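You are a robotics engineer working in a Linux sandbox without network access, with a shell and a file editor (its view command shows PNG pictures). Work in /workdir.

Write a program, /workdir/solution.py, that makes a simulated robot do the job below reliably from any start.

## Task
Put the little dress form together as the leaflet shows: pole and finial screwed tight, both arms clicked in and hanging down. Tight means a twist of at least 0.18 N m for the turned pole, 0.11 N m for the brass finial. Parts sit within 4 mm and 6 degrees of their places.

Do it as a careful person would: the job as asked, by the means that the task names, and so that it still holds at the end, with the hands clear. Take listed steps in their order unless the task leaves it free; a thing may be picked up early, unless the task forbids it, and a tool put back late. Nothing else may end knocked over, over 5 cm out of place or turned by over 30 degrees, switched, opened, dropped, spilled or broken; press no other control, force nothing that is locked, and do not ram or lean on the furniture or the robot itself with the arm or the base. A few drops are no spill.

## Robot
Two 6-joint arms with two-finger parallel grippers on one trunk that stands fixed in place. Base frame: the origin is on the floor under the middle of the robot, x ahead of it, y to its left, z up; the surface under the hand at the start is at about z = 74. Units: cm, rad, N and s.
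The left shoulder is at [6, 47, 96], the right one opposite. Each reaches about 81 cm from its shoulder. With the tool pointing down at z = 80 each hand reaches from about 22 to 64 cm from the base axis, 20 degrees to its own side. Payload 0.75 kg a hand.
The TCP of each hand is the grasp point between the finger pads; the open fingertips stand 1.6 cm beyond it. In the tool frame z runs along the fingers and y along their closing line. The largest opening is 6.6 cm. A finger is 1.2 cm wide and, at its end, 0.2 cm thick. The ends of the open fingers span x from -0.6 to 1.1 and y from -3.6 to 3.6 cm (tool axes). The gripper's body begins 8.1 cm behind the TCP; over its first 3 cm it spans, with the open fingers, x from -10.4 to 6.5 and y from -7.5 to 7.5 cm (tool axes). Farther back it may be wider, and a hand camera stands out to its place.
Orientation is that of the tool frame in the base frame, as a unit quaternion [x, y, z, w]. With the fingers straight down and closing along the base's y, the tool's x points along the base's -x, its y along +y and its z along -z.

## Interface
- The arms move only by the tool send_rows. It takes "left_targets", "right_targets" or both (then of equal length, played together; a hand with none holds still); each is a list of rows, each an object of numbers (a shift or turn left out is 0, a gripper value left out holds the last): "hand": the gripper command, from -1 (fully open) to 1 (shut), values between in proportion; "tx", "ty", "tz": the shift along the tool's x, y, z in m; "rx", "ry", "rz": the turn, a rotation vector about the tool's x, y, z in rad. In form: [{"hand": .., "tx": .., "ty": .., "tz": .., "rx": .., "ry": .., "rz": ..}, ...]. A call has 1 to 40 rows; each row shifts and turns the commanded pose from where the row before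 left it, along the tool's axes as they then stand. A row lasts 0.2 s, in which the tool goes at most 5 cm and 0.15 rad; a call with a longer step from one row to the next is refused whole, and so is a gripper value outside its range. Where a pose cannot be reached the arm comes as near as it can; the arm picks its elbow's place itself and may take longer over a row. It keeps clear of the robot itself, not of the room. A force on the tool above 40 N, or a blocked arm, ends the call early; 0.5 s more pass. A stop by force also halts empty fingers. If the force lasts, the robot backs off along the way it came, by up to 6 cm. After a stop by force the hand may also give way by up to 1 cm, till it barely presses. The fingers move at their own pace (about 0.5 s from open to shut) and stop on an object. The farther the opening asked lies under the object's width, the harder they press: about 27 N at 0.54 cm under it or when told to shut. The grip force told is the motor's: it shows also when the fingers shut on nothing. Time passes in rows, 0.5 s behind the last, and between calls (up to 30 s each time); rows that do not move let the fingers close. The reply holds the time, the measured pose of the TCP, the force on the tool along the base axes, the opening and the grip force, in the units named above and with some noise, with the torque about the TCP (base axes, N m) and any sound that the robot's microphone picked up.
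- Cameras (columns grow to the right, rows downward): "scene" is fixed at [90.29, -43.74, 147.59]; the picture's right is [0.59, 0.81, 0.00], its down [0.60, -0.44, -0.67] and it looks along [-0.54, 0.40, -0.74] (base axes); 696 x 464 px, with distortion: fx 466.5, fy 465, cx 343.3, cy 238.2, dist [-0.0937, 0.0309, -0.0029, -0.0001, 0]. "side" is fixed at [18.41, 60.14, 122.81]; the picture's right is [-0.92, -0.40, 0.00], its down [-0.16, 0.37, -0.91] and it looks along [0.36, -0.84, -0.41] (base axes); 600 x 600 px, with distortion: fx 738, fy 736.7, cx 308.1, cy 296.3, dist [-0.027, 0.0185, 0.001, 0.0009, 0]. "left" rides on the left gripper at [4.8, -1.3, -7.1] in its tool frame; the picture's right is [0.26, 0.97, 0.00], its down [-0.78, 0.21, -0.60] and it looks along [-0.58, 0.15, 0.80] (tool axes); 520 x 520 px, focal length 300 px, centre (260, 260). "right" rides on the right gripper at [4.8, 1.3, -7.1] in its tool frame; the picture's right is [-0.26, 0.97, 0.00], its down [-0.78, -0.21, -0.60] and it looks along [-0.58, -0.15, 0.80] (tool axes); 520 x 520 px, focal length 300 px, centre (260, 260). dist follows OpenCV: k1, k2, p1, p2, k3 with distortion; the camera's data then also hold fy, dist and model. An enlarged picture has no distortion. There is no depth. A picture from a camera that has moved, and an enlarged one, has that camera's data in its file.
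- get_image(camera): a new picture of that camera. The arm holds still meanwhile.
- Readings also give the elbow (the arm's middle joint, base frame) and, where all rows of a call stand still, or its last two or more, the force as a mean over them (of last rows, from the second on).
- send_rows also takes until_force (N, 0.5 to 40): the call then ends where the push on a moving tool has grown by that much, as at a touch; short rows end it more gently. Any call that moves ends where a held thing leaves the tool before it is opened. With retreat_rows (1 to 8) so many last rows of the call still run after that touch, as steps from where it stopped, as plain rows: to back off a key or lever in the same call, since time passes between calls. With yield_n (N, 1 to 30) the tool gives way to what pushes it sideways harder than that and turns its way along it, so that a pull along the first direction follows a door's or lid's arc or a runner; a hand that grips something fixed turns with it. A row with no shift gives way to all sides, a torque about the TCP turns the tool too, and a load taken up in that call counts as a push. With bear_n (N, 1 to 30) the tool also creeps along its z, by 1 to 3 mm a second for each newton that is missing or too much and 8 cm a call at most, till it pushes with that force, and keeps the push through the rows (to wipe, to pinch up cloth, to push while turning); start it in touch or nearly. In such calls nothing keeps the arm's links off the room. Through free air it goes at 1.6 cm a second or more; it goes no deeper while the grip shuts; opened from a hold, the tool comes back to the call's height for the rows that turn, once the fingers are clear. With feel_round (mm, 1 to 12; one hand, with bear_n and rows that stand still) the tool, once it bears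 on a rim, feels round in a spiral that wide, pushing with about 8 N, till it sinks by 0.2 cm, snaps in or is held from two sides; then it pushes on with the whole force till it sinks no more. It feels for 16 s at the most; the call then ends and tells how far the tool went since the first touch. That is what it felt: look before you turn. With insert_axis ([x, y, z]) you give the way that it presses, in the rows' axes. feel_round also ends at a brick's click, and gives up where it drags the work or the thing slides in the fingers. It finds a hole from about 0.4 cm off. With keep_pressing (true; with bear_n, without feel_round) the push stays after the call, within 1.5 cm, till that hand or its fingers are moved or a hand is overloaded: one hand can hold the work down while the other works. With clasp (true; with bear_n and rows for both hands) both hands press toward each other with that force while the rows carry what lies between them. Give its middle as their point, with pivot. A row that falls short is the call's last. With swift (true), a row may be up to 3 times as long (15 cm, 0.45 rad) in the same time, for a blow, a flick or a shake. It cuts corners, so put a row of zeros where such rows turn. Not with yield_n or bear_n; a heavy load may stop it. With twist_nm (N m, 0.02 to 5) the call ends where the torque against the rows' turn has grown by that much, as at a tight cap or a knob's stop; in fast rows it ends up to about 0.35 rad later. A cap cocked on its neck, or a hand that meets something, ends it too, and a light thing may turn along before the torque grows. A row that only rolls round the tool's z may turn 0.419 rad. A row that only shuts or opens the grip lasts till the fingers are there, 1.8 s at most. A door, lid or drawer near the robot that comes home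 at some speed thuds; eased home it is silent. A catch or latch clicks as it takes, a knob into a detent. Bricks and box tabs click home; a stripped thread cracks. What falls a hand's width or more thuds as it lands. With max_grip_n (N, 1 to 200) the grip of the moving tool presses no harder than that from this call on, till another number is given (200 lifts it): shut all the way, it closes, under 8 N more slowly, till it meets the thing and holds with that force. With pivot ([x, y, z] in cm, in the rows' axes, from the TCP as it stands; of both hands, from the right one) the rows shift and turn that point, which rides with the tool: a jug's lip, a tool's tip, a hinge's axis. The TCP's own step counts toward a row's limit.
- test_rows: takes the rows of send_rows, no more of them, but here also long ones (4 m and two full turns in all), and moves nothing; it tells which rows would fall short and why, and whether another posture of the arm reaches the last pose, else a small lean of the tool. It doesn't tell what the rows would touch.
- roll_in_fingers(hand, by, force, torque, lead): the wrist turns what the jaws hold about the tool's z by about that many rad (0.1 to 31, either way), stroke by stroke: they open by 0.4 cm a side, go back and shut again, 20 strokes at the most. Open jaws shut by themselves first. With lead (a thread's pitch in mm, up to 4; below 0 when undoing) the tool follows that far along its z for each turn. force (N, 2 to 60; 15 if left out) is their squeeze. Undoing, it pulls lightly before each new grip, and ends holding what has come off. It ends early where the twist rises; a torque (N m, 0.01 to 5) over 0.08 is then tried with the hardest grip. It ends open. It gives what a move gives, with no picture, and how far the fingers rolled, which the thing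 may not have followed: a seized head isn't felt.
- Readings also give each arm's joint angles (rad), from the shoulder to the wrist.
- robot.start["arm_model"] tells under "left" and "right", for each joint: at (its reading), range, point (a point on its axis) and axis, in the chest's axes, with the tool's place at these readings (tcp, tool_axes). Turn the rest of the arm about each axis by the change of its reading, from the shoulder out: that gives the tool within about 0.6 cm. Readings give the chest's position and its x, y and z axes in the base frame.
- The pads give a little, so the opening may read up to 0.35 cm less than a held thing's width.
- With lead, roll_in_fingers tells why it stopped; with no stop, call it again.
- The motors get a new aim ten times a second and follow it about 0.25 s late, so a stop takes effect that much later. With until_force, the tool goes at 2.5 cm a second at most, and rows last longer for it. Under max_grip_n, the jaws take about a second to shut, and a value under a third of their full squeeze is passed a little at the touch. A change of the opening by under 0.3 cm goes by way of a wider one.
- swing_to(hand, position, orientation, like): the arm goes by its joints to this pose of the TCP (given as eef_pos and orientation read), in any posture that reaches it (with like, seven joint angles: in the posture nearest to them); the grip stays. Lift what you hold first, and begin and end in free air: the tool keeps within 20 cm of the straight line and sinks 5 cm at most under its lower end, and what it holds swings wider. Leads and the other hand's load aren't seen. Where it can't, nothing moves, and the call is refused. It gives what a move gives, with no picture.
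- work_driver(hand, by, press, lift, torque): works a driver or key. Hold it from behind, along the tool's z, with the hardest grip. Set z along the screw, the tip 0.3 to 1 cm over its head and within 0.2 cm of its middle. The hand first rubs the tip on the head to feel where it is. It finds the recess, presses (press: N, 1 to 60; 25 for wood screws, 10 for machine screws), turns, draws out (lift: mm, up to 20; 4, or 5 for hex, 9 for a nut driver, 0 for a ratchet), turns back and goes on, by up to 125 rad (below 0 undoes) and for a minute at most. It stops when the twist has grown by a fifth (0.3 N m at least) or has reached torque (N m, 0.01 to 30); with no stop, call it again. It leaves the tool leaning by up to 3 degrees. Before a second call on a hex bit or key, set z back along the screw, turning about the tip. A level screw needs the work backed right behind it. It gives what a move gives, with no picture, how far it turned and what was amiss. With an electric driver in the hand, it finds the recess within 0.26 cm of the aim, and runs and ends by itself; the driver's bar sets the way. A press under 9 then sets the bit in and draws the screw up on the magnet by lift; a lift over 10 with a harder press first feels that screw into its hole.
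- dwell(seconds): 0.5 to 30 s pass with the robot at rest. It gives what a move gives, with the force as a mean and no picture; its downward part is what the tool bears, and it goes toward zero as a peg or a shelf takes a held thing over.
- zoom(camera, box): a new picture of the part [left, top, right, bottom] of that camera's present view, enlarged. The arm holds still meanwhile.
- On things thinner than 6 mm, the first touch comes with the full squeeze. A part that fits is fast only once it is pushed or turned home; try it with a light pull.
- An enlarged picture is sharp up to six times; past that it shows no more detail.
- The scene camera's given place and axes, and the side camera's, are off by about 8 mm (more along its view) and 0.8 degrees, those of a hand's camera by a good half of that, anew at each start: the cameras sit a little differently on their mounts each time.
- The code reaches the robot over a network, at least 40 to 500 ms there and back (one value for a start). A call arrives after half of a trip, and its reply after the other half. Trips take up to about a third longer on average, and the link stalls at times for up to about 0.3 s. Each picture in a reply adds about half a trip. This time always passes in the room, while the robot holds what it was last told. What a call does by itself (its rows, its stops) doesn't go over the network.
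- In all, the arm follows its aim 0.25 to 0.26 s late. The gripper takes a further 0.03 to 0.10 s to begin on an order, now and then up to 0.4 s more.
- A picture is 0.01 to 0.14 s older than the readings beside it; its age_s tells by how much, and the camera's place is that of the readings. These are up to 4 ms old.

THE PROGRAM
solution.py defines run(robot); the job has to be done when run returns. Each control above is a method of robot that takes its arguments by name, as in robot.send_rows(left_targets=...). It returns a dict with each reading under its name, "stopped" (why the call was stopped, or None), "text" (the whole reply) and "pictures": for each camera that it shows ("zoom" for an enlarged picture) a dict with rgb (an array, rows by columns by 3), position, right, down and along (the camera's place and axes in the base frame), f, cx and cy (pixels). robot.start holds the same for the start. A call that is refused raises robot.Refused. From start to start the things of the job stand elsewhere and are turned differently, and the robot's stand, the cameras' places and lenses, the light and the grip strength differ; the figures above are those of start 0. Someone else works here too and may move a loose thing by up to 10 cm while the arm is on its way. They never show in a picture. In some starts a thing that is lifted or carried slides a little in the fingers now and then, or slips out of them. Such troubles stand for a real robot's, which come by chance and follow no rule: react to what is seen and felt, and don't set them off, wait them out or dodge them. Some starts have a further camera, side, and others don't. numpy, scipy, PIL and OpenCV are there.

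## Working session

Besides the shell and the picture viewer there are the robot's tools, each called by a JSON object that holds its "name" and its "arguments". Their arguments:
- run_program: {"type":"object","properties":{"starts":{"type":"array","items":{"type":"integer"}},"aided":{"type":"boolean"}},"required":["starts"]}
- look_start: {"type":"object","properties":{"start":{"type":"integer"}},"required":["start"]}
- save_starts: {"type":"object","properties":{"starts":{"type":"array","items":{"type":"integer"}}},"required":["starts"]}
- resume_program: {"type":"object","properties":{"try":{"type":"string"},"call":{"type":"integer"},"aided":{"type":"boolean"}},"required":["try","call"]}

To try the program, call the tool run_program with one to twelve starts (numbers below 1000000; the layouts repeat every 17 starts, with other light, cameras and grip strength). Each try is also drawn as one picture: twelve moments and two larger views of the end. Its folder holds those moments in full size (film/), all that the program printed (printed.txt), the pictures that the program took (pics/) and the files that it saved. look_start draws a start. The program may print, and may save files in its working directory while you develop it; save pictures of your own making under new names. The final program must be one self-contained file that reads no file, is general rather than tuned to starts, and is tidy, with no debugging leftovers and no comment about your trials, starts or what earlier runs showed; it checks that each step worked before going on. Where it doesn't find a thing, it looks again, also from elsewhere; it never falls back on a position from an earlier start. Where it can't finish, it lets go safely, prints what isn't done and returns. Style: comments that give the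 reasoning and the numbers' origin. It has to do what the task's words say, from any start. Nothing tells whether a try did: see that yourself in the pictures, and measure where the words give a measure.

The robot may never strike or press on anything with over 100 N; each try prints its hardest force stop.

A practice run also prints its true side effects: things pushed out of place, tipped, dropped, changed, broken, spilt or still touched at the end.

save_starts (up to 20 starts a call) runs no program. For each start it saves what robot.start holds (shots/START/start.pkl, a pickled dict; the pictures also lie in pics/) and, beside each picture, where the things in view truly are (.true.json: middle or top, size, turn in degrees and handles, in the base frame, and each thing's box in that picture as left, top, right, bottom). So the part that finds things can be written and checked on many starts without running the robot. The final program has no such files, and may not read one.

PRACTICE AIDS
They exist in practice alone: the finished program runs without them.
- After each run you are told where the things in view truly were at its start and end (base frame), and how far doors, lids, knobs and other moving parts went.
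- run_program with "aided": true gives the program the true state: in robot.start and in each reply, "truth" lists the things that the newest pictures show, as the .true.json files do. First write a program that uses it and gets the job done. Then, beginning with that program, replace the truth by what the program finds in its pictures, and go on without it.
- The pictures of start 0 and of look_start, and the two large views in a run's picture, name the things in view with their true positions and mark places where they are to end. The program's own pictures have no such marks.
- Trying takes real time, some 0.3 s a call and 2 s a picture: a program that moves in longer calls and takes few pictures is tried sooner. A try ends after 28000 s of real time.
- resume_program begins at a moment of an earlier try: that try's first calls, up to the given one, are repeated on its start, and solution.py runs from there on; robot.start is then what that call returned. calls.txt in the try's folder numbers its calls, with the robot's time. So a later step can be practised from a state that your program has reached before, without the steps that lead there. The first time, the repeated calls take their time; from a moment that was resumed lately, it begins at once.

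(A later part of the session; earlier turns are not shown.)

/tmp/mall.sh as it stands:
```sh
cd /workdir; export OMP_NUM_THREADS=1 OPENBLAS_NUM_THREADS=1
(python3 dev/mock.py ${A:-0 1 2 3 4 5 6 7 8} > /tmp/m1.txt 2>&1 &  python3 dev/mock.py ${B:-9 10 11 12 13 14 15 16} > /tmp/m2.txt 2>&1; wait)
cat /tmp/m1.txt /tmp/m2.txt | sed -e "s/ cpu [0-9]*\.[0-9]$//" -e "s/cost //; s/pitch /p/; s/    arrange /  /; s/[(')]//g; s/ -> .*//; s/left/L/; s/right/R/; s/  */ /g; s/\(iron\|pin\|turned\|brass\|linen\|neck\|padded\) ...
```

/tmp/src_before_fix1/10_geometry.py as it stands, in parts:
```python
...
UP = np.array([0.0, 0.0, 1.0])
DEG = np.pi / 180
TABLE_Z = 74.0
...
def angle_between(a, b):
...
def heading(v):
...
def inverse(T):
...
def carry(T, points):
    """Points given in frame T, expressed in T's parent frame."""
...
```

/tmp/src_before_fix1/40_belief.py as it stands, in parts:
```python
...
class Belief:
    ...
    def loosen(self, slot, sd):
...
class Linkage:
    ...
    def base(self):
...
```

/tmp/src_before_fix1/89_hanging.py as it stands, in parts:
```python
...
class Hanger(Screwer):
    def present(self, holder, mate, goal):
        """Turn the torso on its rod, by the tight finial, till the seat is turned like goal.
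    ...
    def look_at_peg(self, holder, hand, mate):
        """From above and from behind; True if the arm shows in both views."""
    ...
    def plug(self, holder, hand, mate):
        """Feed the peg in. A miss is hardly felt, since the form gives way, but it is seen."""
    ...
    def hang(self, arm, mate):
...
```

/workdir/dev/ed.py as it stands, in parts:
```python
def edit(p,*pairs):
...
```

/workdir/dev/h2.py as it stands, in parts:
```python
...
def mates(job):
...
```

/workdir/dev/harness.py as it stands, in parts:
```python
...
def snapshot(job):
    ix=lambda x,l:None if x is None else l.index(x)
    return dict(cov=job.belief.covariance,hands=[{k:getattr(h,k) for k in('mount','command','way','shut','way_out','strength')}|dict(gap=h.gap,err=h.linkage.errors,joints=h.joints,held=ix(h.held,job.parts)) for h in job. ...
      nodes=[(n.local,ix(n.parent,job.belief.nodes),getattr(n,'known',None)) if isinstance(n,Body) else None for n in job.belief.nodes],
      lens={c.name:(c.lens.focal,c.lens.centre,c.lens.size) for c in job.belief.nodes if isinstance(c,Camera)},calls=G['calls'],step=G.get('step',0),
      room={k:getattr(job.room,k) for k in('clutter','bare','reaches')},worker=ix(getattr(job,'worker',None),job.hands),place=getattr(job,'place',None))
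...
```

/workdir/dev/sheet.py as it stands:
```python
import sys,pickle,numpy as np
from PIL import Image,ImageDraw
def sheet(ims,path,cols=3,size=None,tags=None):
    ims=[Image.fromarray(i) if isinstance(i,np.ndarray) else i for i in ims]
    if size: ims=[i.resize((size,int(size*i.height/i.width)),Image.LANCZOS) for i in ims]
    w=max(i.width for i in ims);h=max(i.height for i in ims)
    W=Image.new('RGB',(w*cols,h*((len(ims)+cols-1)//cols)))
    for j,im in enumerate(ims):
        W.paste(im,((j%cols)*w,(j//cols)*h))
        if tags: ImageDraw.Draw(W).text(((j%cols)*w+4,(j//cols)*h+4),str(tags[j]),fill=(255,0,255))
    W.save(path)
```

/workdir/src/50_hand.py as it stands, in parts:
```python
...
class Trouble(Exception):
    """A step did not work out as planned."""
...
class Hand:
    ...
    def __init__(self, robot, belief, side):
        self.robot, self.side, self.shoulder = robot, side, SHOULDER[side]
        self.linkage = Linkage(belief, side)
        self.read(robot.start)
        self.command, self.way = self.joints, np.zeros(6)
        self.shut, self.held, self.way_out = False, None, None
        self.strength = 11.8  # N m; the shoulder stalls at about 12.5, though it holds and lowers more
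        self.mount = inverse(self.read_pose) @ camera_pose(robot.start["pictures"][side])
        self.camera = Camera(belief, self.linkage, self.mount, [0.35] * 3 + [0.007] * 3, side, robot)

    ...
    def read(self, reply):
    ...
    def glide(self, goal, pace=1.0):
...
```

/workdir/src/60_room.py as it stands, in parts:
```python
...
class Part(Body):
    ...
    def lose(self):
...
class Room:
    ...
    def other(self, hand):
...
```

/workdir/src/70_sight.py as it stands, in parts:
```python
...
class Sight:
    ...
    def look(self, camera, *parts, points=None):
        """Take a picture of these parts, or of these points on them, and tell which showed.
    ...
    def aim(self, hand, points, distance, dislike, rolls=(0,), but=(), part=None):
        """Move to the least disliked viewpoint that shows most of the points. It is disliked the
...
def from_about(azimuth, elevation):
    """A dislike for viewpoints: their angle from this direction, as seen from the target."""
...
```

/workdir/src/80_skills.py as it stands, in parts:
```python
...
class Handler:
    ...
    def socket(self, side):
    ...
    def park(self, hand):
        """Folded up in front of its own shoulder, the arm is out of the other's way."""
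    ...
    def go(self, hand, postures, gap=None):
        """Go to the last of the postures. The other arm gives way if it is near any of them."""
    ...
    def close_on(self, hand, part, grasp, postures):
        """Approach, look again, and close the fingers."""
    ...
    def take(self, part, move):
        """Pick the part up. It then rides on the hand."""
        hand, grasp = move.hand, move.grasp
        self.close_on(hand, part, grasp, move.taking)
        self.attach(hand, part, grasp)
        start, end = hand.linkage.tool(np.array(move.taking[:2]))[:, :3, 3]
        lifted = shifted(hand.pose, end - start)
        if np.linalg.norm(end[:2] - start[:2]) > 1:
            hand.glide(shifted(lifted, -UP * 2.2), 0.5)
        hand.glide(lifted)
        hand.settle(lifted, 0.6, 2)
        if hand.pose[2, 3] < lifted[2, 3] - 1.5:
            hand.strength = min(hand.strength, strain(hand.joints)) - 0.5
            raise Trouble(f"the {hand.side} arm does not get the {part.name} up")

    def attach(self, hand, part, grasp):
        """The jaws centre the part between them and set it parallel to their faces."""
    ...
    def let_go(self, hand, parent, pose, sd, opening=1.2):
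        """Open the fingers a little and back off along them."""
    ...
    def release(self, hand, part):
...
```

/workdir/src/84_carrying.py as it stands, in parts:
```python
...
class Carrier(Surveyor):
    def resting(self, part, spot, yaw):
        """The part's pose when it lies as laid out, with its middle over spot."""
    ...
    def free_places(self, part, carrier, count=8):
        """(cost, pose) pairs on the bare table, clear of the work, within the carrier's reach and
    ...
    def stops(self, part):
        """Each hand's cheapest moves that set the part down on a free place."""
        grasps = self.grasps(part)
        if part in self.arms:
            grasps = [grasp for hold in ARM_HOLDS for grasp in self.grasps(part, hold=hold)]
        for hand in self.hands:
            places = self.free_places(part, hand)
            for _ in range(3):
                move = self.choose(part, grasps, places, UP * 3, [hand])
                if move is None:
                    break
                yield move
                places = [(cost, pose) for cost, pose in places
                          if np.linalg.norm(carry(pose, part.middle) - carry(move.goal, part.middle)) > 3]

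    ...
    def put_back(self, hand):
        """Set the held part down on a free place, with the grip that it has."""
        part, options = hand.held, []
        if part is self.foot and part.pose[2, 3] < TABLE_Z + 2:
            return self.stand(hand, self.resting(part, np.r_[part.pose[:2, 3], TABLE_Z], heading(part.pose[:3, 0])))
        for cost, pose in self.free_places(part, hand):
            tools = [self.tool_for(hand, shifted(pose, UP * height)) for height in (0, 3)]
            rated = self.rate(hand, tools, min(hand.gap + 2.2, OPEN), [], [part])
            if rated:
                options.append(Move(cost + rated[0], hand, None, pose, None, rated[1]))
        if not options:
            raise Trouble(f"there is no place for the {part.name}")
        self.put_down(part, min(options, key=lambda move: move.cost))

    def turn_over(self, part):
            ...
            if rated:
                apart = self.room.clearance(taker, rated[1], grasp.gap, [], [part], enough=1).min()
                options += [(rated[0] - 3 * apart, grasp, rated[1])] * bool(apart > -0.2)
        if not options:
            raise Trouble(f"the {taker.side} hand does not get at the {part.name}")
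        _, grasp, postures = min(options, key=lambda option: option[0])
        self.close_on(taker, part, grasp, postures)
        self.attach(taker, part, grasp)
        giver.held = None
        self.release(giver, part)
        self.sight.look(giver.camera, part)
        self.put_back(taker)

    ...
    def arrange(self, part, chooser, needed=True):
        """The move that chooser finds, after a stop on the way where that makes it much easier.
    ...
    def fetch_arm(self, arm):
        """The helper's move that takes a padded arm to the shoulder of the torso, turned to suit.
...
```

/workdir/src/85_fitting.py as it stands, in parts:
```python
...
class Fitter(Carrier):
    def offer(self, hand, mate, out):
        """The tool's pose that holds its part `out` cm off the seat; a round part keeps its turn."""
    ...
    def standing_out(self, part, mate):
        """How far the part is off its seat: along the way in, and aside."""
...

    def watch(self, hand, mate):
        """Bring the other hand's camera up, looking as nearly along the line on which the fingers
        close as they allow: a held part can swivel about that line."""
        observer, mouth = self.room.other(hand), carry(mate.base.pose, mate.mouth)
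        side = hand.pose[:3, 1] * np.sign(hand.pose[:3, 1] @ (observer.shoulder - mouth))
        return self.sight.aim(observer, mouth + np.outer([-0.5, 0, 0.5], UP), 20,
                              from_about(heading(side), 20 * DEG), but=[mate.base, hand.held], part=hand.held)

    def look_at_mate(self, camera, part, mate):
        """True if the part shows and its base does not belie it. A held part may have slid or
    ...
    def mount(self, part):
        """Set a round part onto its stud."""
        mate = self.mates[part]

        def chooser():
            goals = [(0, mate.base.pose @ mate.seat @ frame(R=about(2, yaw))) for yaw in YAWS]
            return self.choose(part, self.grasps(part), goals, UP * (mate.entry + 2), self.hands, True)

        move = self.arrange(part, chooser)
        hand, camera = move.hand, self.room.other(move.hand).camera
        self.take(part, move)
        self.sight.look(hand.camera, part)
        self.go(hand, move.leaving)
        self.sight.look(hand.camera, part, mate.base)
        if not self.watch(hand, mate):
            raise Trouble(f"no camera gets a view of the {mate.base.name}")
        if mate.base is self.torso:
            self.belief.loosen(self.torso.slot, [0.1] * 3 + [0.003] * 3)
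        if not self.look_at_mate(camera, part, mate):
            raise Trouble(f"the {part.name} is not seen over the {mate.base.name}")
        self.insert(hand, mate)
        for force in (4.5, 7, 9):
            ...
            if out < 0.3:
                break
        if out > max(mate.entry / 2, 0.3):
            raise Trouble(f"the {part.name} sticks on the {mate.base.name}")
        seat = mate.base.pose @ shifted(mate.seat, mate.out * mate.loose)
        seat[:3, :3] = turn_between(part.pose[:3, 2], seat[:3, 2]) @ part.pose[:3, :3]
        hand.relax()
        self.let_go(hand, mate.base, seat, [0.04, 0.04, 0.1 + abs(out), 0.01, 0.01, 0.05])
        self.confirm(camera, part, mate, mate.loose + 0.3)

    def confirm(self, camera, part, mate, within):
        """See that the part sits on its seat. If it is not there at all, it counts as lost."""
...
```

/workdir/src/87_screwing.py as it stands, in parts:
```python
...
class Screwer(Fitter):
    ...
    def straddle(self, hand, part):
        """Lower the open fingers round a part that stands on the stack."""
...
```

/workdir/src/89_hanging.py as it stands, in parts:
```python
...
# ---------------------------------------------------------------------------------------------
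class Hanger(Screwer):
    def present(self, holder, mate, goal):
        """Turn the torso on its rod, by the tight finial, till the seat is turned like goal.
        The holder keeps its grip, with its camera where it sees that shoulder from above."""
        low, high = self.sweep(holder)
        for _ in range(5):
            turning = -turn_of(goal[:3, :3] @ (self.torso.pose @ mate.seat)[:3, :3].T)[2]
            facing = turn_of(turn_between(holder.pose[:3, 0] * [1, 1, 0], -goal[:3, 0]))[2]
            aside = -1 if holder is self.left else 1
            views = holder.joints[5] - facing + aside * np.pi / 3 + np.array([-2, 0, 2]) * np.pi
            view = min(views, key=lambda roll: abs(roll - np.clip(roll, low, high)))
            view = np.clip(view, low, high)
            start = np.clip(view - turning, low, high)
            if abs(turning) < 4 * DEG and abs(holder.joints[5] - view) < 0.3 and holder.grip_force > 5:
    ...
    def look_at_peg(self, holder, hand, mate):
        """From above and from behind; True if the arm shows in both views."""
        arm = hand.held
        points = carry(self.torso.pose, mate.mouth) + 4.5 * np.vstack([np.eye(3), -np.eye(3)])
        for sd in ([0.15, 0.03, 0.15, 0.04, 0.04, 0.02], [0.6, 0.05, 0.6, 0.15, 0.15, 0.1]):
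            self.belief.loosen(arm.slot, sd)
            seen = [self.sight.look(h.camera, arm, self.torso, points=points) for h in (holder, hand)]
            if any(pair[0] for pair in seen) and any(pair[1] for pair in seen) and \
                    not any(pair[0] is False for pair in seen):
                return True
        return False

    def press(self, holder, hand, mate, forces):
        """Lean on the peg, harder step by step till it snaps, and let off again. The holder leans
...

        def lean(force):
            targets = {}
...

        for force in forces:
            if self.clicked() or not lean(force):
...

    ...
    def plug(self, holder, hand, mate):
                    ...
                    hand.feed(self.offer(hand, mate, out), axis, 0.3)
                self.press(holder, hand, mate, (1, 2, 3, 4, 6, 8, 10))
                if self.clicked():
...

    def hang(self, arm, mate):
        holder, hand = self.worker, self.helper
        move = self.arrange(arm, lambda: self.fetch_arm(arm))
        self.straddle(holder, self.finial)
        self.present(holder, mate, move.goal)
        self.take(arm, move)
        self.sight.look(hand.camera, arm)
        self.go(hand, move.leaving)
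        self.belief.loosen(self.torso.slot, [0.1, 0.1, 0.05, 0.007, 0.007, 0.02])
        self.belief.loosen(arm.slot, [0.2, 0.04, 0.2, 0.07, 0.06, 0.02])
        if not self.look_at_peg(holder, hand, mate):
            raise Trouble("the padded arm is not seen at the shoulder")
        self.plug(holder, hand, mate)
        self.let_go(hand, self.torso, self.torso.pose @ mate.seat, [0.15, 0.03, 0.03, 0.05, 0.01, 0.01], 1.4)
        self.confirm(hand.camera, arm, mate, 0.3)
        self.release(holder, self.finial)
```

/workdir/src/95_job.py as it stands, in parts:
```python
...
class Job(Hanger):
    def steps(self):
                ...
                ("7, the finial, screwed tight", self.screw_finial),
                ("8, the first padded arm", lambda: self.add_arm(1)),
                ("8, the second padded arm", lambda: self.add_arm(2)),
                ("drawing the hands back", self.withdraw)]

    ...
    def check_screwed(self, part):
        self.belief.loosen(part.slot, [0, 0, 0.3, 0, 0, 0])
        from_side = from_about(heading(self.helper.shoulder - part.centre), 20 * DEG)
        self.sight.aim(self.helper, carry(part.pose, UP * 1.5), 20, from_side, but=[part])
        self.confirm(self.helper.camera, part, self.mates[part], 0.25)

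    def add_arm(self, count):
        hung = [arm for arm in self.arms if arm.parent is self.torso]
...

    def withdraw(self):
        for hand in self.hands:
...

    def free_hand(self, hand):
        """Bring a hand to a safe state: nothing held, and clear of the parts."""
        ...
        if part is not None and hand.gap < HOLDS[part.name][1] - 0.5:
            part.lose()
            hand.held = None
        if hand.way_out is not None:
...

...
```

```bash
cd /workdir; time bash /tmp/mall.sh; diff <(sed -n '/def grasps/,/return grasps/p' /tmp/src_before_fix1/80_skills.py) <(sed -n '/def grasps/,/return grasps/p' src/80_skills.py)
```

```text
S 0;  L, [35., 14., 74.], []; arm R 0.8 p90; arm R 0.8 p90; foot R 1.0 p30; shift foot R 1.0 p30; dish L 1.0 p20; pole L 0.6 p20; collar R 1.6 p40; arm R 0.8 p90; arm R 0.8 p90; torso R 1.4 p70; cap L 0.4 p10; finial L 0.5 p10; arm R 0.8 p90; arm R 0.8 p90; end t 745 calls 306 pics 101 cpu 14;
S 1;  L, [35., 14., 74.], []; arm R 0.8 p90; arm R 0.8 p90; foot L 0.0 p0; shift foot L 0.0 p0; dish L 0.5 p10; pole L 0.2 p10; collar R 1.9 p40; arm R 0.8 p90; arm R 0.8 p90; torso L 0.5 p50; cap L 2.6 p50; shift finial R 1.2 p0; finial L 0.5 p10; arm R 0.8 p90; arm R 0.8 p90; end t 746 calls 313 pics 104 cpu 22;
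S 2;  L, [36., 15., 74.], []; arm R 0.9 p90; arm R 0.8 p90; foot L 0.6 p10; shift foot L 0.6 p10; dish L 0.3 p0; pole L 1.2 p40; collar L 0.2 p0; arm R 0.9 p90; arm R 0.8 p90; torso L 0.3 p40; cap L 2.2 p40; shift finial R 1.2 p10; finial L 0.6 p10; arm R 0.9 p90; arm R 0.8 p90; end t 819 calls 328 pics 107 cpu 24;
S 3;  L, [35., 14., 74.], []; arm R 0.8 p90; arm R 0.8 p90; foot L 0.0 p0; shift foot L 0.0 p0; dish L 0.3 p0; pole R 1.0 p40; collar L 0.3 p10; arm R 0.8 p90; arm R 0.8 p90; torso L 0.3 p40; cap L 1.0 p30; shift finial R 1.2 p10; finial L 0.5 p10; arm R 0.8 p90; arm R 0.8 p90; end t 789 calls 320 pics 104 cpu 23;
S 4;  L, [37., 16., 74.], []; arm R 0.9 p90; arm R 0.8 p90; foot R 1.8 p40; shift foot R 1.8 p40; dish L 0.3 p0; pole L 1.2 p40; collar L 0.0 p0; arm R 0.9 p90; arm R 0.8 p90; torso L 0.2 p40; cap L 1.0 p30; shift finial R 1.1 p10; finial L 0.5 p10; arm R 0.9 p90; arm R 0.8 p90; end t 823 calls 326 pics 107 cpu 23;
S 5;  L, [32., 13., 74.], [dish]; shift dish L 0.7 p0; arm R 1.1 p100; shift arm R 1.3 p100; arm R 0.8 p90; foot L 1.4 p10; shift foot L 1.4 p10; dish L 0.3 p0; pole L 0.0 p0; collar L 0.5 p10; arm R 0.8 p90; arm R 1.1 p100; torso L 0.1 p20; cap L 0.6 p20; finial L 1.0 p20; arm R 0.8 p90; arm R 1.1 p100; end t 832 calls 339 pics 111 cpu 27;
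S 6;  L, [36., 15., 74.], [cap]; shift cap L 0.6 p0; arm R 0.9 p90; shift arm R 1.0 p100; arm R 0.9 p90; foot L 0.6 p10; shift foot L 0.6 p10; dish L 0.3 p0; pole L 0.6 p20; collar R 2.4 p40; arm R 0.9 p90; arm R 0.9 p90; torso L 0.2 p20; cap L 0.5 p10; finial L 0.7 p20; arm R 0.9 p90; arm R 0.9 p90; end t 837 calls 343 pics 111 cpu 26;
S 7;  L, [39., 18., 74.], []; arm R 0.9 p90; arm R 0.9 p90; shift foot R 2.2 p20; foot L 1.1 p30; shift foot L 1.1 p30; dish L 0.3 p0; pole L 0.2 p10; collar L 0.0 p0; arm R 0.9 p90; arm R 0.9 p90; torso L 1.0 p60; cap L 0.6 p20; shift finial R 2.2 p40; finial L 0.5 p10; arm R 0.9 p90; arm R 0.9 p90; end t 821 calls 336 pics 110 cpu 45;
S 8;  L, [32., 12., 74.], []; arm R 0.8 p90; arm R 0.8 p90; foot R 0.9 p20; shift foot R 0.9 p20; dish L 0.4 p0; pole R 0.7 p30; collar R 1.5 p40; arm R 0.8 p90; arm R 0.8 p90; torso L 1.0 p60; shift cap R 1.5 p20; cap L 0.6 p10; finial L 0.8 p10; arm R 0.8 p90; arm R 0.8 p90; end t 813 calls 320 pics 104 cpu 26;
S 9;  L, [38., 16., 74.], [cap]; shift cap L 0.6 p0; arm R 1.1 p100; arm, None; foot L 1.0 p10; shift foot L 1.0 p10; dish L 0.3 p0; pole L 1.2 p40; collar L 0.1 p0; arm R 1.1 p100; arm, None; torso L 0.1 p20; cap L 0.5 p10; finial L 1.0 p30; arm R 1.1 p100; shift arm R 2.7 p120; arm R 0.7 p90; end t 846 calls 341 pics 112 cpu 23;
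S 10;  L, [35., 14., 74.], [torso]; shift torso R 3.2 p50; arm R 0.8 p90; arm R 1.1 p100; foot L 1.0 p10; shift foot L 1.0 p10; dish L 0.3 p0; pole L 0.0 p0; collar L 0.3 p10; arm R 0.8 p90; arm R 1.1 p100; torso R 1.4 p70; cap L 0.5 p10; finial L 1.5 p40; arm R 0.8 p90; arm R 1.1 p100; end t 778 calls 320 pics 106 cpu 19;
S 11;  L, [35., 14., 74.], [cap]; shift cap L 0.8 p0; arm R 1.1 p100; shift arm L 3.6 p110; arm R 0.7 p90; foot L 0.0 p0; shift foot L 0.0 p0; dish L 0.4 p0; pole L 0.0 p0; collar L 1.9 p40; arm R 0.7 p90; arm R 1.1 p100; torso L 0.1 p10; cap L 0.4 p10; finial L 1.1 p30; arm R 0.7 p90; arm R 1.1 p100; end t 794 calls 335 pics 111 cpu 22;
S 12;  L, [33., 12., 74.], [collar]; shift collar L 0.6 p0; shift arm R 0.7 p100; arm R 0.8 p90; arm, None; foot L 0.0 p0; shift foot L 0.0 p0; dish L 0.3 p0; pole L 0.0 p0; collar L 0.0 p0; arm R 0.8 p90; arm, None; torso L 0.2 p20; cap L 0.6 p20; finial L 0.5 p10; arm R 0.8 p90; shift arm R 2.0 p120; arm R 0.6 p90; end t 799 calls 344 pics 115 cpu 26;
S 13;  L, [34., 13., 74.], [dish]; shift dish L 0.7 p0; arm R 0.8 p90; arm R 0.8 p90; foot R 0.8 p20; shift foot R 0.8 p20; dish L 0.3 p0; pole R 1.4 p30; collar L 0.1 p0; arm R 0.8 p90; arm R 0.8 p90; torso L 0.5 p50; shift cap R 1.7 p20; cap L 0.5 p10; finial L 1.0 p20; arm R 0.8 p90; arm R 0.8 p90; end t 846 calls 335 pics 110 cpu 31;
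S 14;  L, [37., 16., 74.], []; arm R 0.8 p90; shift arm L 2.5 p110; arm R 0.7 p90; foot L 0.0 p0; shift foot L 0.0 p0; dish L 0.3 p0; pole L 0.6 p20; collar L 0.1 p0; arm R 0.7 p90; arm R 0.8 p90; torso L 0.2 p40; cap L 1.2 p20; shift finial R 2.1 p20; finial L 0.6 p10; arm R 0.7 p90; arm R 0.8 p90; end t 839 calls 342 pics 112 cpu 25;
S 15;  L, [35., 15., 74.], []; arm R 0.8 p90; shift arm R 1.6 p90; arm R 0.6 p90; foot R 1.3 p30; shift foot R 1.3 p30; dish L 1.0 p20; pole R 1.5 p40; collar L 0.2 p0; arm R 0.8 p90; arm R 0.6 p90; torso R 1.5 p70; cap L 0.3 p0; finial L 1.0 p30; arm R 0.8 p90; arm R 0.6 p90; end t 828 calls 327 pics 107 cpu 15;
S 16;  L, [35., 14., 74.], [finial]; shift finial L 0.6 p0; arm R 0.8 p90; arm R 1.1 p100; foot L 1.9 p20; shift foot L 1.9 p20; dish L 0.9 p20; pole L 1.2 p40; collar L 0.0 p0; arm R 0.8 p90; arm R 1.1 p100; torso L 0.3 p40; cap L 0.8 p20; finial L 0.5 p10; arm R 0.8 p90; arm R 1.1 p100; end t 832 calls 330 pics 107 cpu 20;

1c1
<     def grasps(self, part, pitches=range(-140, 141, 10), hold=None):
---
>     def grasps(self, part, pitches=range(-180, 180, 10), hold=None):
4,5c4,6
<         # A padded arm is pinched in line with its peg, which leaves the peg's way free.
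<         azimuths, ideal = ((np.pi / 2, -np.pi / 2), 90) if part in self.arms else (YAWS, 0)
---
>         # What lies is pinched level; a padded arm so in line with its peg, which leaves that free.
>         upward = (part.pose @ part.solids[0].pose)[2, :3]
>         azimuths = YAWS if abs(upward[2]) > 0.7 else heading(upward) + np.array([0, np.pi])
10c11
<             if abs(tool[2, 1]) < 0.3 and tool[2, 2] < 0.05:
---
>             if tool[2, 2] < 0.05:
12c13,14
<                 local = inverse(part.pose) @ shifted(tool, UP * max(TABLE_Z + 0.22 - lowest, 0))
---
>                 ground = TABLE_Z + (self.mates[self.dish].seat[2, 3] if part is self.foot else 0)
>                 local = inverse(part.pose) @ shifted(tool, UP * max(ground + 0.22 - lowest, 0))
14c16
<                     lean = abs(abs(pitch) - ideal) * DEG
---
>                     lean = angle_between(tool[:3, 2], -UP)
real	3m54.948s
user	6m51.562s
sys	0m0.643s
```

```bash
cd /workdir; diff /tmp/src_before_fix1/80_skills.py src/80_skills.py | head -120; cat dev/t_col.py | head -30; cat dev/lib.py
```

```text
62c62
<     def grasps(self, part, pitches=range(-140, 141, 10), hold=None):
---
>     def grasps(self, part, pitches=range(-180, 180, 10), hold=None):
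65,66c65,67
<         # A padded arm is pinched in line with its peg, which leaves the peg's way free.
<         azimuths, ideal = ((np.pi / 2, -np.pi / 2), 90) if part in self.arms else (YAWS, 0)
---
>         # What lies is pinched level; a padded arm so in line with its peg, which leaves that free.
>         upward = (part.pose @ part.solids[0].pose)[2, :3]
>         azimuths = YAWS if abs(upward[2]) > 0.7 else heading(upward) + np.array([0, np.pi])
71c72
<             if abs(tool[2, 1]) < 0.3 and tool[2, 2] < 0.05:
---
>             if tool[2, 2] < 0.05:
73c74,75
<                 local = inverse(part.pose) @ shifted(tool, UP * max(TABLE_Z + 0.22 - lowest, 0))
---
>                 ground = TABLE_Z + (self.mates[self.dish].seat[2, 3] if part is self.foot else 0)
>                 local = inverse(part.pose) @ shifted(tool, UP * max(ground + 0.22 - lowest, 0))
75c77
<                     lean = abs(abs(pitch) - ideal) * DEG
---
>                     lean = angle_between(tool[:3, 2], -UP)
102a105,117
>     def run_up(self, hand, part, tool):
>         """Far out, the shoulder cannot lift the iron foot. This is the shortest free way to draw
>         it nearer over the table first, or None."""
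>         if part is not self.foot:
>             return np.zeros(3)
>         outline = carry(part.pose, part.points[part.points[:, 2] < 0.5])
>         for length, swing in itertools.product((0, 2, 4, 6, 9, 12), (0, 0.4, -0.4, 0.8, -0.8)):
>             draw = length * level(heading(hand.shoulder - tool[:3, 3]) + swing)
>             if any(strain(q) < hand.strength for q in hand.postures(shifted(tool, draw))) and \
>                     (length == 0 or self.room.space(outline + np.linspace(draw, 0 * draw, 4, False)[:, None], [part]).min() > 0.8):
>                 return draw
>         return None
> 
127,129c142,146
<                 back = self.stand_off(part.pose, part, tool)
<                 tools = [tool, shifted(tool, UP * 3), tool @ frame((0, 0, -back / 2)), tool @ frame((0, 0, -back))]
<                 exact[take_key] = self.rate(hand, tools, grasp.gap, [], [part])
---
>                 back, draw = self.stand_off(part.pose, part, tool), self.run_up(hand, part, tool)
>                 rated = draw is not None and self.rate(
>                     hand, [tool, shifted(tool, draw + UP * 3), tool @ frame((0, 0, -back / 2)), tool @ frame((0, 0, -back))],
>                     grasp.gap, [], [part])
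>                 exact[take_key] = rated and (rated[0] + 0.2 * np.linalg.norm(draw), rated[1])
133c150
<                 exact[leave_key] = self.rate(hand, tools, min(grasp.width + 1, OPEN), [], [part, *but])
---
>                 exact[leave_key] = self.rate(hand, tools, grasp.gap, [], [part, *but])
136a154
>                 cost += 1.5 * (part is self.foot) * max(strain(leaving[0]) - hand.strength - 2, 0)
164c182
<     def close_on(self, hand, part, grasp, postures, force=200):
---
>     def close_on(self, hand, part, grasp, postures):
166a185,186
>         if part.parent is None:
>             part.loosen_spin(0.2)
170a191,192
>             if np.linalg.norm(twist_between(tool, hand.linkage.tool(postures[0]))[3:]) > 15 * DEG:
>                 raise Trouble(f"the {part.name} has turned")
176c198,200
<         hand.grip(0, force)
---
>         hand.grip(0)
>         if not -0.5 < hand.gap - grasp.width < 0.3:
>             raise Trouble(f"the fingers closed to {hand.gap:.1f} cm on the {part.name}")
182,183d205
<         if not -0.5 < hand.gap - grasp.width < 0.3:
<             raise Trouble(f"the fingers closed to {hand.gap:.1f} cm on the {part.name}")
185c207,210
<         lifted = shifted(hand.pose, UP * 3)
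---
>         start, end = hand.linkage.tool(np.array(move.taking[:2]))[:, :3, 3]
>         lifted = shifted(hand.pose, end - start)
>         if np.linalg.norm(end[:2] - start[:2]) > 1:
>             hand.glide(shifted(lifted, -UP * 2.2), 0.5)
187a213,215
>         if hand.pose[2, 3] < lifted[2, 3] - 1.5:
>             hand.strength = min(hand.strength, strain(hand.joints)) - 0.5
>             raise Trouble(f"the {hand.side} arm does not get the {part.name} up")
196,197c224,225
<         rolled = 0.08 if part in self.arms else 0.02  # the first finger to touch rolls a lying part
<         part.put(hand.linkage, hand.pose @ in_tool, [doubt + 0.08, 0.08, doubt + 0.05 + rolled, rolled, 0.03, 0.02])
---
>         part.put(hand.linkage, hand.pose @ in_tool, [doubt + 0.08, 0.08, doubt + 0.08, 0.02, 0.03, 0.02])
>         part.loosen_spin(0.25)  # closing fingers can roll it
211a240,243
>     def release(self, hand, part):
>         hand.grip(hand.gap + 1.6)
>         self.back_off(hand, part)
> 
221,223c253,254
<         hand = move.hand
<         self.go(hand, move.leaving)
<         self.sight.look(hand.camera, part)
---
>         self.go(move.hand, move.leaving)
>         self.sight.look(move.hand.camera, part)
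225,229c256,267
<             hand.feed(self.tool_for(hand, shifted(move.goal, UP * height)), gain=0.7)
<         hand.push(self.tool_for(hand, shifted(move.goal, UP * -2)), 8 if part is self.foot else 3.5)
<         standing = frame(np.r_[part.pose[:2, 3], move.goal[2, 3]], move.goal[:3, :3])
<         self.let_go(hand, None, standing, [0.3, 0.3, 0.01, 0.001, 0.001, 0.05])
<         return self.sight.look(hand.camera, part)[0]
---
>             move.hand.feed(self.tool_for(move.hand, shifted(move.goal, UP * height)), gain=0.7)
>         self.stand(move.hand, move.goal)
> 
>     def stand(self, hand, pose):
>         """Lower the held part till the table takes it, and let go."""
>         part = hand.held
>         hand.push(self.tool_for(hand, shifted(pose, UP * -2)), 8 if part is self.foot else 3.5)
>         standing = frame(np.r_[part.pose[:2, 3], pose[2, 3]], pose[:3, :3])
>         hand.relax()
>         self.let_go(hand, None, standing, [0.3, 0.3, 0.01, 0.001, 0.001, 0.05], 2.2)
>         part.loosen_spin(0.5 if part in self.arms else 0.15)
exec(open('/workdir/dev/lib.py').read())
SH={'iron foot':FOOT,'pin dish':DISH,'turned pole':POLE,'brass collar':COLLAR,'linen torso':TORSO,'neck cap':CAP,'brass finial':FINIAL,'padded arm':ARM}
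MID={k:(skin_points(v).min(0)+skin_points(v).max(0))/2 for k,v in SH.items()}
def true_pose(t):
    c=np.array(t['centre']);yaw=t['yaw']*DEG
    if t['name']=='padded arm':
        x=level(yaw+np.pi/2);z=level(yaw)*np.sign(np.cos(yaw))+UP*.022;R=np.c_[x,np.cross(z,x),z]
        o=c-R@MID['padded arm'];o[2]=74.99;return frame(o,R)
    return frame([c[0],c[1],74],about(2,yaw))
def truths(s):
    T={}
    for f in glob.glob(f'/workdir/shots/{s}/pics/*.true.json'):
        for t in json.load(open(f))['things']: T[(t['name'],round(t['centre'][0]),round(t['centre'][1]))]=t
    return list(T.values())
if __name__=='__main__':
  rows={}
  for s in range(34):
    st=pickle.load(open(f'shots/{s}/start.pkl','rb'));T=truths(s)
    if s>=17: print(s,list(st['pictures']),end=' ')
    for cam in st['pictures']:
        v=View(st['pictures'][cam])
        g=np.stack(np.meshgrid(np.arange(32,58.),np.arange(-25,25.),[74.]),-1).reshape(-1,3);g=g[v.shows(g)]
        if len(g)<200: continue
        u=v.project(g).round().astype(int);c=v.tone[u[:,1],u[:,0]]**2;b=c.sum(1);c=c[b>np.percentile(b,50)];tab=np.median(c,0)
        for t in T:
            if t['name'] not in SH: continue
            sol=SH[t['name']];P=true_pose(t)
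            if not v.shows(P[None,:3,3]).all(): continue
            sd=1. if cam in('scene','side') else 2
            f=Fit(v,sol,P,np.diag([sd,sd,sd,.01,.01,.01])**2,[])
import sys,pickle,time,glob,json
sys.path.insert(0,'/workdir/dev')
from sheet import sheet
for _f in sorted(glob.glob('/workdir/src/*.py')): exec(compile(open(_f).read(),_f,'exec'))
np.set_printoptions(precision=3,suppress=True,linewidth=200)
def draw(v,items,scale=1,screens=()):
    im=cv2.resize(v.rgb,None,fx=scale,fy=scale,interpolation=cv2.INTER_CUBIC)
    for k,(pose,solids) in enumerate(items):
        e=Edges(v,solids,pose,[o for j,o in enumerate(items) if j!=k]+list(screens))
        for u,kind in zip(e.pixels(v,pose)[0],e.kind):
            x,y=np.round((u+0.5)*scale-0.5).astype(int); c=[(0,255,0),(0,255,255),(255,0,255)][int(kind)]
            im[y:y+min(scale,2),x:x+min(scale,2)]=c
    return im
```

```bash
cd /workdir; sed -i "s#glob.glob('/workdir/src/\*.py')#glob.glob(__import__('os').environ.get('SRC','/workdir/src')+'/*.py')#" dev/lib.py; SRC=/tmp/src_before_fix1 A=0 B=3 bash /tmp/mall.sh; diff /tmp/src_before_fix1/60_room.py src/60_room.py | head -80
```

```text
S 0;  L, [35., 14., 74.], []; arm R 0.8 p90; arm R 0.8 p90; foot R 1.0 p30; shift foot R 1.0 p30; dish L 1.0 p20; pole L 0.6 p20; collar R 2.0 p40; arm R 0.8 p90; arm R 0.8 p90; torso R 1.4 p70; cap L 0.8 p10; finial L 0.8 p10; arm R 0.8 p90; arm R 0.8 p90; end t 760 calls 323 pics 101 cpu 15;
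S 3;  L, [35., 14., 74.], []; arm R 0.8 p90; arm R 0.8 p90; foot L 0.0 p0; shift foot L 0.0 p0; dish L 0.3 p0; pole R 1.0 p40; collar L 0.7 p10; arm R 0.8 p90; arm R 0.8 p90; torso L 0.3 p40; cap L 1.5 p30; shift finial R 1.2 p10; finial L 0.8 p10; arm R 0.8 p90; arm R 0.8 p90; end t 808 calls 342 pics 104 cpu 23;

32c32
<         self.name, self.solids, self.heavy, self.known = name, solids, heavy, False
---
>         self.name, self.solids, self.heavy, self.known, self.lost = name, solids, heavy, False, False
59a60,80
>     def falls(self):
>         """The same for a part that has fallen: a flat one upside down, a long one on its side,
>         with its top sunk by the angle at which two of its rims touch the table."""
>         sunk = {"turned pole": 4, "brass finial": -10, "linen torso": 3}.get(self.name, 90)
>         fall = frame(R=about(1, (90 + sunk) * DEG) @ about(2, np.pi / 2))
>         body = self.solids[0]
>         fall = shifted(fall, -np.r_[carry(fall, body.middle)[:2], carry(fall, self.points)[:, 2].min()])
>         return [frame(R=about(2, yaw)) @ fall for yaw in np.arange(1 if sunk == 90 else 45) * 8 * DEG]
> 
>     @property
>     def wrong_way_up(self):
>         return self.pose[2, 0] > np.sin(15 * DEG) if self.solids is ARM else self.pose[2, 2] < -0.7
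> 
>     def lose(self):
>         self.put(None, self.pose, np.zeros(6))
>         self.known, self.lost = False, True
> 
>     def spun(self, pose, angle):
>         """The pose after a turn about the part's length."""
>         return pose @ self.solids[0].pose @ frame(R=about(2, angle)) @ inverse(self.solids[0].pose)
> 
62,63c83,87
<         axis = self.solids[0].pose
<         return [pose, pose @ axis @ frame(R=about(2, np.pi)) @ inverse(axis)] if self.stuffed else [pose]
---
>         return [pose, self.spun(pose, np.pi)] if self.stuffed else [pose]
> 
>     def loosen_spin(self, sd):
>         twist = twist_between(self.local, self.spun(self.local, 0.01)) * 100 * sd * self.stuffed
>         self.belief.covariance[np.ix_(self.slot, self.slot)] += np.outer(twist, twist)
70a95,111
>     def unsettle(self):
>         """Allow for all the ways in which it can have moved: between the pads, on the table, or
>         within the play of the stud that it sits on, and with all that is under it."""
>         if isinstance(self.parent, Linkage):
>             self.belief.loosen(self.slot, [0.7, 0.03, 0.7, 0.01, 0.2, 0.02])
>         elif self.parent is None:
>             self.belief.loosen(self.slot, [0.4, 0.4, 0, 0, 0, 0.08])
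>         else:
>             self.belief.loosen(self.slot, [0.03, 0.03, 0.1, 0.1 if self.solids is ARM else 0.008, 0.008, 0.06])
>             self.parent.unsettle()
>         if self.solids is not ARM or not isinstance(self.parent, Part):
>             self.loosen_spin(0.25)
> 
>     @property
>     def root(self):
>         return self.parent.root if isinstance(self.parent, Part) else self
> 
233c274,276
<             if roomy(line[1:]).min() < min(roomy(start), 0) or hand.held is not None and hand.held.tipped(tools, ends):
---
>             if a[4] * b[4] < 0:  # the swing through the straight wrist wants more room
>                 needed[np.abs(line[:, 4]) < hand.STRAIGHT] *= 2
>             if roomy(line[1:]).min() < min(roomy(start), 0):
235c278,282
<             return all((self.clearance(hand, line[i::4], gap, floor=floor, enough=margin) >= needed[i::4]).all()
---
>             if hand.held is not None:
>                 stalls = hand.held.solids is FOOT and b[1] < a[1] - 0.01 and strain(line).max() > hand.strength + 0.3
>                 if stalls or hand.held.tipped(tools, ends):
>                     return False
>             return all((self.clearance(hand, line[i::4], gap, floor=floor, enough=needed.max()) >= needed[i::4]).all()
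237a285,287
>         def free_back(a, b):
>             return free(b, a)
> 
242,244c292,294
<             for ladder, end in ((outs, start), (ins, goal)):
<                 higher = self.raised(hand, end, height)
<                 if higher is not None and free(ladder[-1], higher):
---
>             for ladder, joins in ((outs, free), (ins, free_back)):
>                 higher = self.raised(hand, ladder[0], height)
>                 if higher is not None and joins(ladder[-1], higher):
257c307
```

```bash
cd /workdir; ls runs/035_start3 | grep -v '^v[0-9]' ; for r in 035_start3 035_start7 035_start8 034_start11 031_start10 031_start15; do echo $r; grep -A1 ">> confirm padded\|standing_out padded" runs/$r/log.txt | grep "est-true" | cut -c1-200; done; cat runs/035_start3/*.txt | grep -i "padded arm" | tail -5 | cut -c1-300
```

```text
calls.txt
ck_1.pkl
ck_10.pkl
ck_2.pkl
ck_3.pkl
ck_4.pkl
ck_5.pkl
ck_6.pkl
ck_7.pkl
ck_8.pkl
ck_9.pkl
film
film.png
log.txt
map.png
pics
printed.txt
solution.py
035_start3
612    padded arm est [35.48  5.91 93.56] est-true [-0.52  0.61  0.06] tilt est 0.3 true 90 yaw -2.0
665    padded arm est [31.17  7.75 93.5 ] est-true [-0.63  0.65  0.  ] tilt est 1.0 true 91 yaw -45.0
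035_start7
713    padded arm est [40.4  11.75 93.59] est-true [0.   0.05 0.09] tilt est 0.8 true 90 yaw 14.0
768    padded arm est [33.25 19.25 93.56] est-true [-0.05  0.05  0.06] tilt est 0.3 true 90 yaw -106.0
035_start8
597    padded arm est [31.75  5.89 93.58] est-true [ 0.25  0.09 -0.02] tilt est 0.5 true 90 yaw -15.0
647    padded arm est [29.05  7.4  93.53] est-true [0.15 0.1  0.03] tilt est 0.2 true 90 yaw -46.0
034_start11
031_start10
031_start15
627 >> take padded arm right cost 0.8 pitch 90 -> [ 32.   8. 100.]
658 >> standing_out padded arm  0.70 aside 0.08 cpu 0.0
664 >> confirm  padded arm  
665 >> standing_out padded arm  0.07 aside 0.01 cpu 0.0
665    padded arm est [31.17  7.75 93.5 ] est-true [-0.63  0.65  0.  ] tilt est 1.0 true 91 yaw -45.0
```

```bash
cd /workdir; cp -r src /tmp/src_ctx3; cat > /tmp/e.py <<'EOF'
exec(open('/workdir/dev/ed.py').read())
edit('src/80_skills.py',
('''        self.close_on(hand, part, grasp, move.taking)
        self.attach(hand, part, grasp)
        start, end''','''        self.close_on(hand, part, grasp, move.taking)
        hand.taken_from = part.pose
        self.attach(hand, part, grasp)
        start, end'''))
edit('src/50_hand.py',
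('self.shut, self.held, self.way_out = False, None, None','self.shut, self.held, self.way_out, self.taken_from = False, None, None, None'))
edit('src/84_carrying.py',
('''        """Set the held part down on a free place, with the grip that it has."""''',
 '''        """Set the held part down on a free place or where it was, with the grip that it has."""'''),
('''        for cost, pose in self.free_places(part, hand):
            tools''','''        places = self.free_places(part, hand)
        if hand.taken_from is not None:
            spot = np.r_[carry(hand.taken_from, part.middle)[:2], TABLE_Z]
            places.append((2, self.resting(part, spot, heading((hand.taken_from @ inverse(self.resting(part, spot, 0)))[:3, 0]))))
        for cost, pose in places:
            tools'''))
EOF
python3 /tmp/e.py; grep -n "way_out" src/*.py
```

```text
src/50_hand.py:87:        self.shut, self.held, self.way_out, self.taken_from = False, None, None, None
src/80_skills.py:238:        hand.held = hand.way_out = None
src/85_fitting.py:47:            hand.way_out = self.offer(hand, mate, mate.entry + 1.6)
src/85_fitting.py:48:            hand.glide(hand.way_out)
src/89_hanging.py:70:            hand.way_out = self.offer(hand, mate, PEG + 1.5)
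src/89_hanging.py:71:            hand.glide(hand.way_out)
src/95_job.py:63:        if hand.way_out is not None:
src/95_job.py:64:            way_out, hand.way_out = hand.way_out, None
src/95_job.py:65:            hand.glide(way_out)
```

```bash
cd /workdir; cat > /tmp/e.py <<'EOF'
exec(open('/workdir/dev/ed.py').read())
edit('src/80_skills.py',
('hand.held = hand.way_out = None','hand.held = hand.way_out = hand.taken_from = None'))
edit('src/84_carrying.py',
(('        places = self.free_places(part, hand)\n        if hand.taken_from','            tools = [self.tool_for'),
'''        for cost, pose in self.free_places(part, hand) + [(2, hand.taken_from)] * (hand.taken_from is not None):
'''),
('''        giver.held = None
''','''        giver.held = giver.taken_from = None
'''))
edit('src/95_job.py',
('''            part.lose()
            hand.held = None''','''            part.lose()
            hand.held = hand.taken_from = None'''),
('''        if part.parent is None:
            self.mount(part)
''','''        mate = self.mates[part]
        if part.parent is None or not mate.loose and not self.seated(part, mate):
            self.mount(part)
'''),
('''        self.belief.loosen(part.slot, [0, 0, 0.3, 0, 0, 0])
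        from_side = from_about(heading(self.helper.shoulder - part.centre), 20 * DEG)
        self.sight.aim(self.helper, carry(part.pose, UP * 1.5), 20, from_side, but=[part])
        self.confirm(self.helper.camera, part, self.mates[part], 0.25)
''','''        self.belief.loosen(part.slot, [0, 0, 0.3, 0, 0, 0])
        self.view_mate(self.helper, part, self.mates[part])
        self.confirm(self.helper, part, self.mates[part])
'''),
(('    def add_arm(self, count):','    def withdraw'),
'''    def add_arms(self):
        for arm in sorted(self.arms, key=lambda a: (a.parent is None, np.linalg.norm(a.centre - self.helper.shoulder))):
            sides = [np.sign(a.local[0, 3]) for a in self.arms if a.parent is self.torso]
            if arm.parent is None:
                toward_helper = np.sign(self.torso.pose[:3, 0] @ (self.helper.shoulder - self.torso.centre))
                self.hang(arm, self.socket(-sides[0] if sides else toward_helper))
            elif not self.seated(arm, self.mate_of(arm)):
                self.hang(arm, self.mate_of(arm))

'''))
EOF
echo
```

```text
(no output)
```

```bash
cd /workdir; cat > /tmp/e.py <<'EOF'
exec(open('/workdir/dev/ed.py').read())
edit('src/80_skills.py',
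('hand.held = hand.way_out = None','hand.held = hand.way_out = hand.taken_from = None'))
edit('src/84_carrying.py',
(('        places = self.free_places(part, hand)\n        if hand.taken_from','            tools = [self.tool_for'),
'''        for cost, pose in self.free_places(part, hand) + [(2, hand.taken_from)] * (hand.taken_from is not None):
'''),
('''        giver.held = None
''','''        giver.held = giver.taken_from = None
'''))
edit('src/85_fitting.py',
('''    def watch(self, hand, mate):''','''    def seated(self, part, mate, within=0.3):
        """The task allows 4 mm and 6 degrees; a quarter of that is kept for the error of the look."""
        return self.standing_out(part, mate)[0] < within and \\
            angle_between(part.pose[:3, 2], mate.base.pose[:3, 2]) < 4.5 * DEG

    def watch(self, hand, mate):'''),
('''        """Set a round part onto its stud."""''','''        """Set a round part onto its stud. One that has stuck there is drawn off and set on anew."""'''),
('''        move = self.arrange(part, chooser)
        hand, camera = move.hand, self.room.other(move.hand).camera
        self.take(part, move)
        self.sight.look(hand.camera, part)
        self.go(hand, move.leaving)
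''','''        move = self.arrange(part, chooser) if part.parent is None else chooser()
        if move is None:
            raise Trouble(f"no hand gets at the {part.name}")
        hand, camera = move.hand, self.room.other(move.hand).camera
        if part.parent is None:
            self.take(part, move)
            self.sight.look(hand.camera, part)
            self.go(hand, move.leaving)
        else:
            self.close_on(hand, part, move.grasp, move.taking)
            self.attach(hand, part, move.grasp)
            hand.way_out = self.offer(hand, mate, mate.entry + 1.6)
'''),
(('        self.confirm(camera, part, mate, mate.loose + 0.3)',None),
'''        self.confirm(self.room.other(hand), part, mate, mate.loose + 0.3)

    def view_mate(self, hand, part, mate, swing=0.0):
        """Bring a free hand's camera up for a look at the joint from that hand's side."""
        seat = (mate.base.pose @ mate.seat)[:3, 3]
        self.sight.aim(hand, seat + UP, 20, from_about(heading(hand.shoulder - seat) + swing, 20 * DEG),
                       but=[part, mate.base], part=part)

    def confirm(self, hand, part, mate, within=0.3):
        """See that the part sits on its seat. If no view shows it there at all, it counts as lost."""
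        for swing in (0.6, -0.6, None):
            if self.look_at_mate(hand.camera, part, mate):
                break
            if swing is None:
                part.lose()
                raise Trouble(f"the {part.name} is not seen on the {mate.base.name}")
            self.view_mate(hand, part, mate, swing)
        if not self.seated(part, mate, within):
            raise Trouble(f"the {part.name} does not sit right on the {mate.base.name}")
'''))
edit('src/89_hanging.py',
(('    def hang(self, arm, mate):',None),
'''    def hang(self, arm, mate):
        """Plug a padded arm in. One that hangs askew or stands out is gripped and pressed anew."""
        holder, hand, lying = self.worker, self.helper, arm.parent is None
        if lying:
            self.hung_by[arm] = self.arrange(arm, lambda: self.fetch_arm(arm))
        move = self.hung_by[arm]
        self.straddle(holder, self.finial)
        self.present(holder, mate, move.goal)
        if lying:
            self.take(arm, move)
            self.sight.look(hand.camera, arm)
            self.go(hand, move.leaving)
        else:
            self.close_on(hand, arm, move.grasp, move.leaving[:2])
            self.attach(hand, arm, move.grasp)
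        self.belief.loosen(self.torso.slot, [0.1, 0.1, 0.05, 0.007, 0.007, 0.02])
        self.belief.loosen(arm.slot, [0.2, 0.04, 0.2, 0.07, 0.06, 0.02])
        if not self.look_at_peg(holder, hand, mate):
            raise Trouble("the padded arm is not seen at the shoulder")
        self.robot.sounds.clear()
        if lying:
            self.plug(holder, hand, mate)
        else:
            hand.glide(self.offer(hand, mate, 0))
            self.press(holder, hand, mate)
        self.let_go(hand, self.torso, self.torso.pose @ mate.seat, [0.15, 0.03, 0.03, 0.05, 0.01, 0.01], 1.4)
        self.confirm(hand, arm, mate)
        self.release(holder, self.finial)
'''),
('''        arm = hand.held
        self.robot.sounds.clear()
''','''        arm = hand.held
'''),
('def press(self, holder, hand, mate, forces):','def press(self, holder, hand, mate):'),
('for force in forces:','for force in (1, 2, 3, 4, 6, 8, 10):'),
('self.press(holder, hand, mate, (1, 2, 3, 4, 6, 8, 10))','self.press(holder, hand, mate)'),
('''class Hanger(Screwer):
''','''class Hanger(Screwer):
    def __init__(self, robot):
        super().__init__(robot)
        self.hung_by = {}

'''))
edit('src/95_job.py',
('''            part.lose()
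            hand.held = None''','''            part.lose()
            hand.held = hand.taken_from = None'''),
('''        if part.parent is None:
            self.mount(part)
''','''        mate = self.mates[part]
        if part.parent is None or not mate.loose and not self.seated(part, mate):
            self.mount(part)
'''),
(('        from_side = from_about(heading(self.helper.shoulder - part.centre)','    def free_hand'),
'''        self.view_mate(self.helper, part, self.mates[part])
        self.confirm(self.helper, part, self.mates[part], 0.25)

    def socket_for(self, arm):
        """The shoulder that the arm hangs in, else the free one, else the one toward the helper."""
        sides = [np.sign(a.local[0, 3]) * (1 if a is arm else -1) for a in self.arms if a.parent is self.torso]
        return self.socket(sides[0] if sides else
                           np.sign(self.torso.pose[:3, 0] @ (self.helper.shoulder - self.torso.centre)))

    def add_arms(self, count):
        """See to it that so many padded arms hang right."""
        arms = sorted(self.arms, key=lambda a: (a.parent is None, np.linalg.norm(a.centre - self.helper.shoulder)))
        for arm in arms[:count]:
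            if arm.parent is None or not self.seated(arm, self.socket_for(arm)):
                self.hang(arm, self.socket_for(arm))

    def look_over(self):
        """With the hands off, see that the arms are still on and hang straight down."""
        self.add_arms(2)
        for hand in self.hands:
            arm = min(self.arms, key=lambda a: np.linalg.norm(a.centre - hand.shoulder))
            self.view_mate(hand, arm, self.socket_for(arm))
            self.belief.loosen(arm.slot, [0.1, 0.02, 0.02, 0.05, 0.005, 0.005])
            self.confirm(hand, arm, self.socket_for(arm))
        for hand in self.hands:
            self.park(hand)

'''),
('self.add_arm(1)','self.add_arms(1)'),('self.add_arm(2)','self.add_arms(2)'),
('("drawing the hands back", self.withdraw)','("a last look", self.look_over)'))
EOF
python3 /tmp/e.py; sed -i "s/for k in('mount','command','way','shut','way_out','strength')}/for k in('mount','command','way','shut','way_out','strength')}/" dev/harness.py; A="0 9" B="5 12" bash /tmp/mall.sh
```

```text
S 0;  L, [35., 14., 74.], []; arm R 0.8 p90; arm R 0.8 p90; foot R 1.0 p30; shift foot R 1.0 p30; dish L 1.0 p20; pole L 0.6 p20; collar R 1.6 p40; arm R 0.8 p90; arm R 0.8 p90; torso R 1.4 p70; cap L 0.4 p10; finial L 0.5 p10; arm R 0.8 p90; arm R 0.8 p90; end t 764 calls 310 pics 103 cpu 15;
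S 9;  L, [38., 16., 74.], [cap]; shift cap L 0.6 p0; arm R 1.1 p100; arm, None; foot L 1.0 p10; shift foot L 1.0 p10; dish L 0.3 p0; pole L 1.2 p40; collar L 0.1 p0; arm R 1.1 p100; arm, None; torso L 0.1 p20; cap L 0.5 p10; finial L 1.0 p30; arm R 1.1 p100; shift arm R 2.7 p120; arm R 0.7 p90; end t 864 calls 345 pics 114 cpu 21;
S 5;  L, [32., 13., 74.], [dish]; shift dish L 0.7 p0; arm R 1.1 p100; shift arm R 1.3 p100; arm R 0.8 p90; foot L 1.4 p10; shift foot L 1.4 p10; dish L 0.3 p0; pole L 0.0 p0; collar L 0.5 p10; arm R 0.8 p90; arm R 1.1 p100; torso L 0.1 p20; cap L 0.6 p20; finial L 1.0 p20; arm R 0.8 p90; arm R 1.1 p100; end t 852 calls 342 pics 113 cpu 27;
S 12;  L, [33., 12., 74.], [collar]; shift collar L 0.6 p0; shift arm R 0.7 p100; arm R 0.8 p90; arm, None; foot L 0.0 p0; shift foot L 0.0 p0; dish L 0.3 p0; pole L 0.0 p0; collar L 0.0 p0; arm R 0.8 p90; arm, None; torso L 0.2 p20; cap L 0.6 p20; finial L 0.5 p10; arm R 0.8 p90; shift arm R 2.0 p120; arm R 0.6 p90; end t 818 calls 348 pics 117 cpu 25;
```

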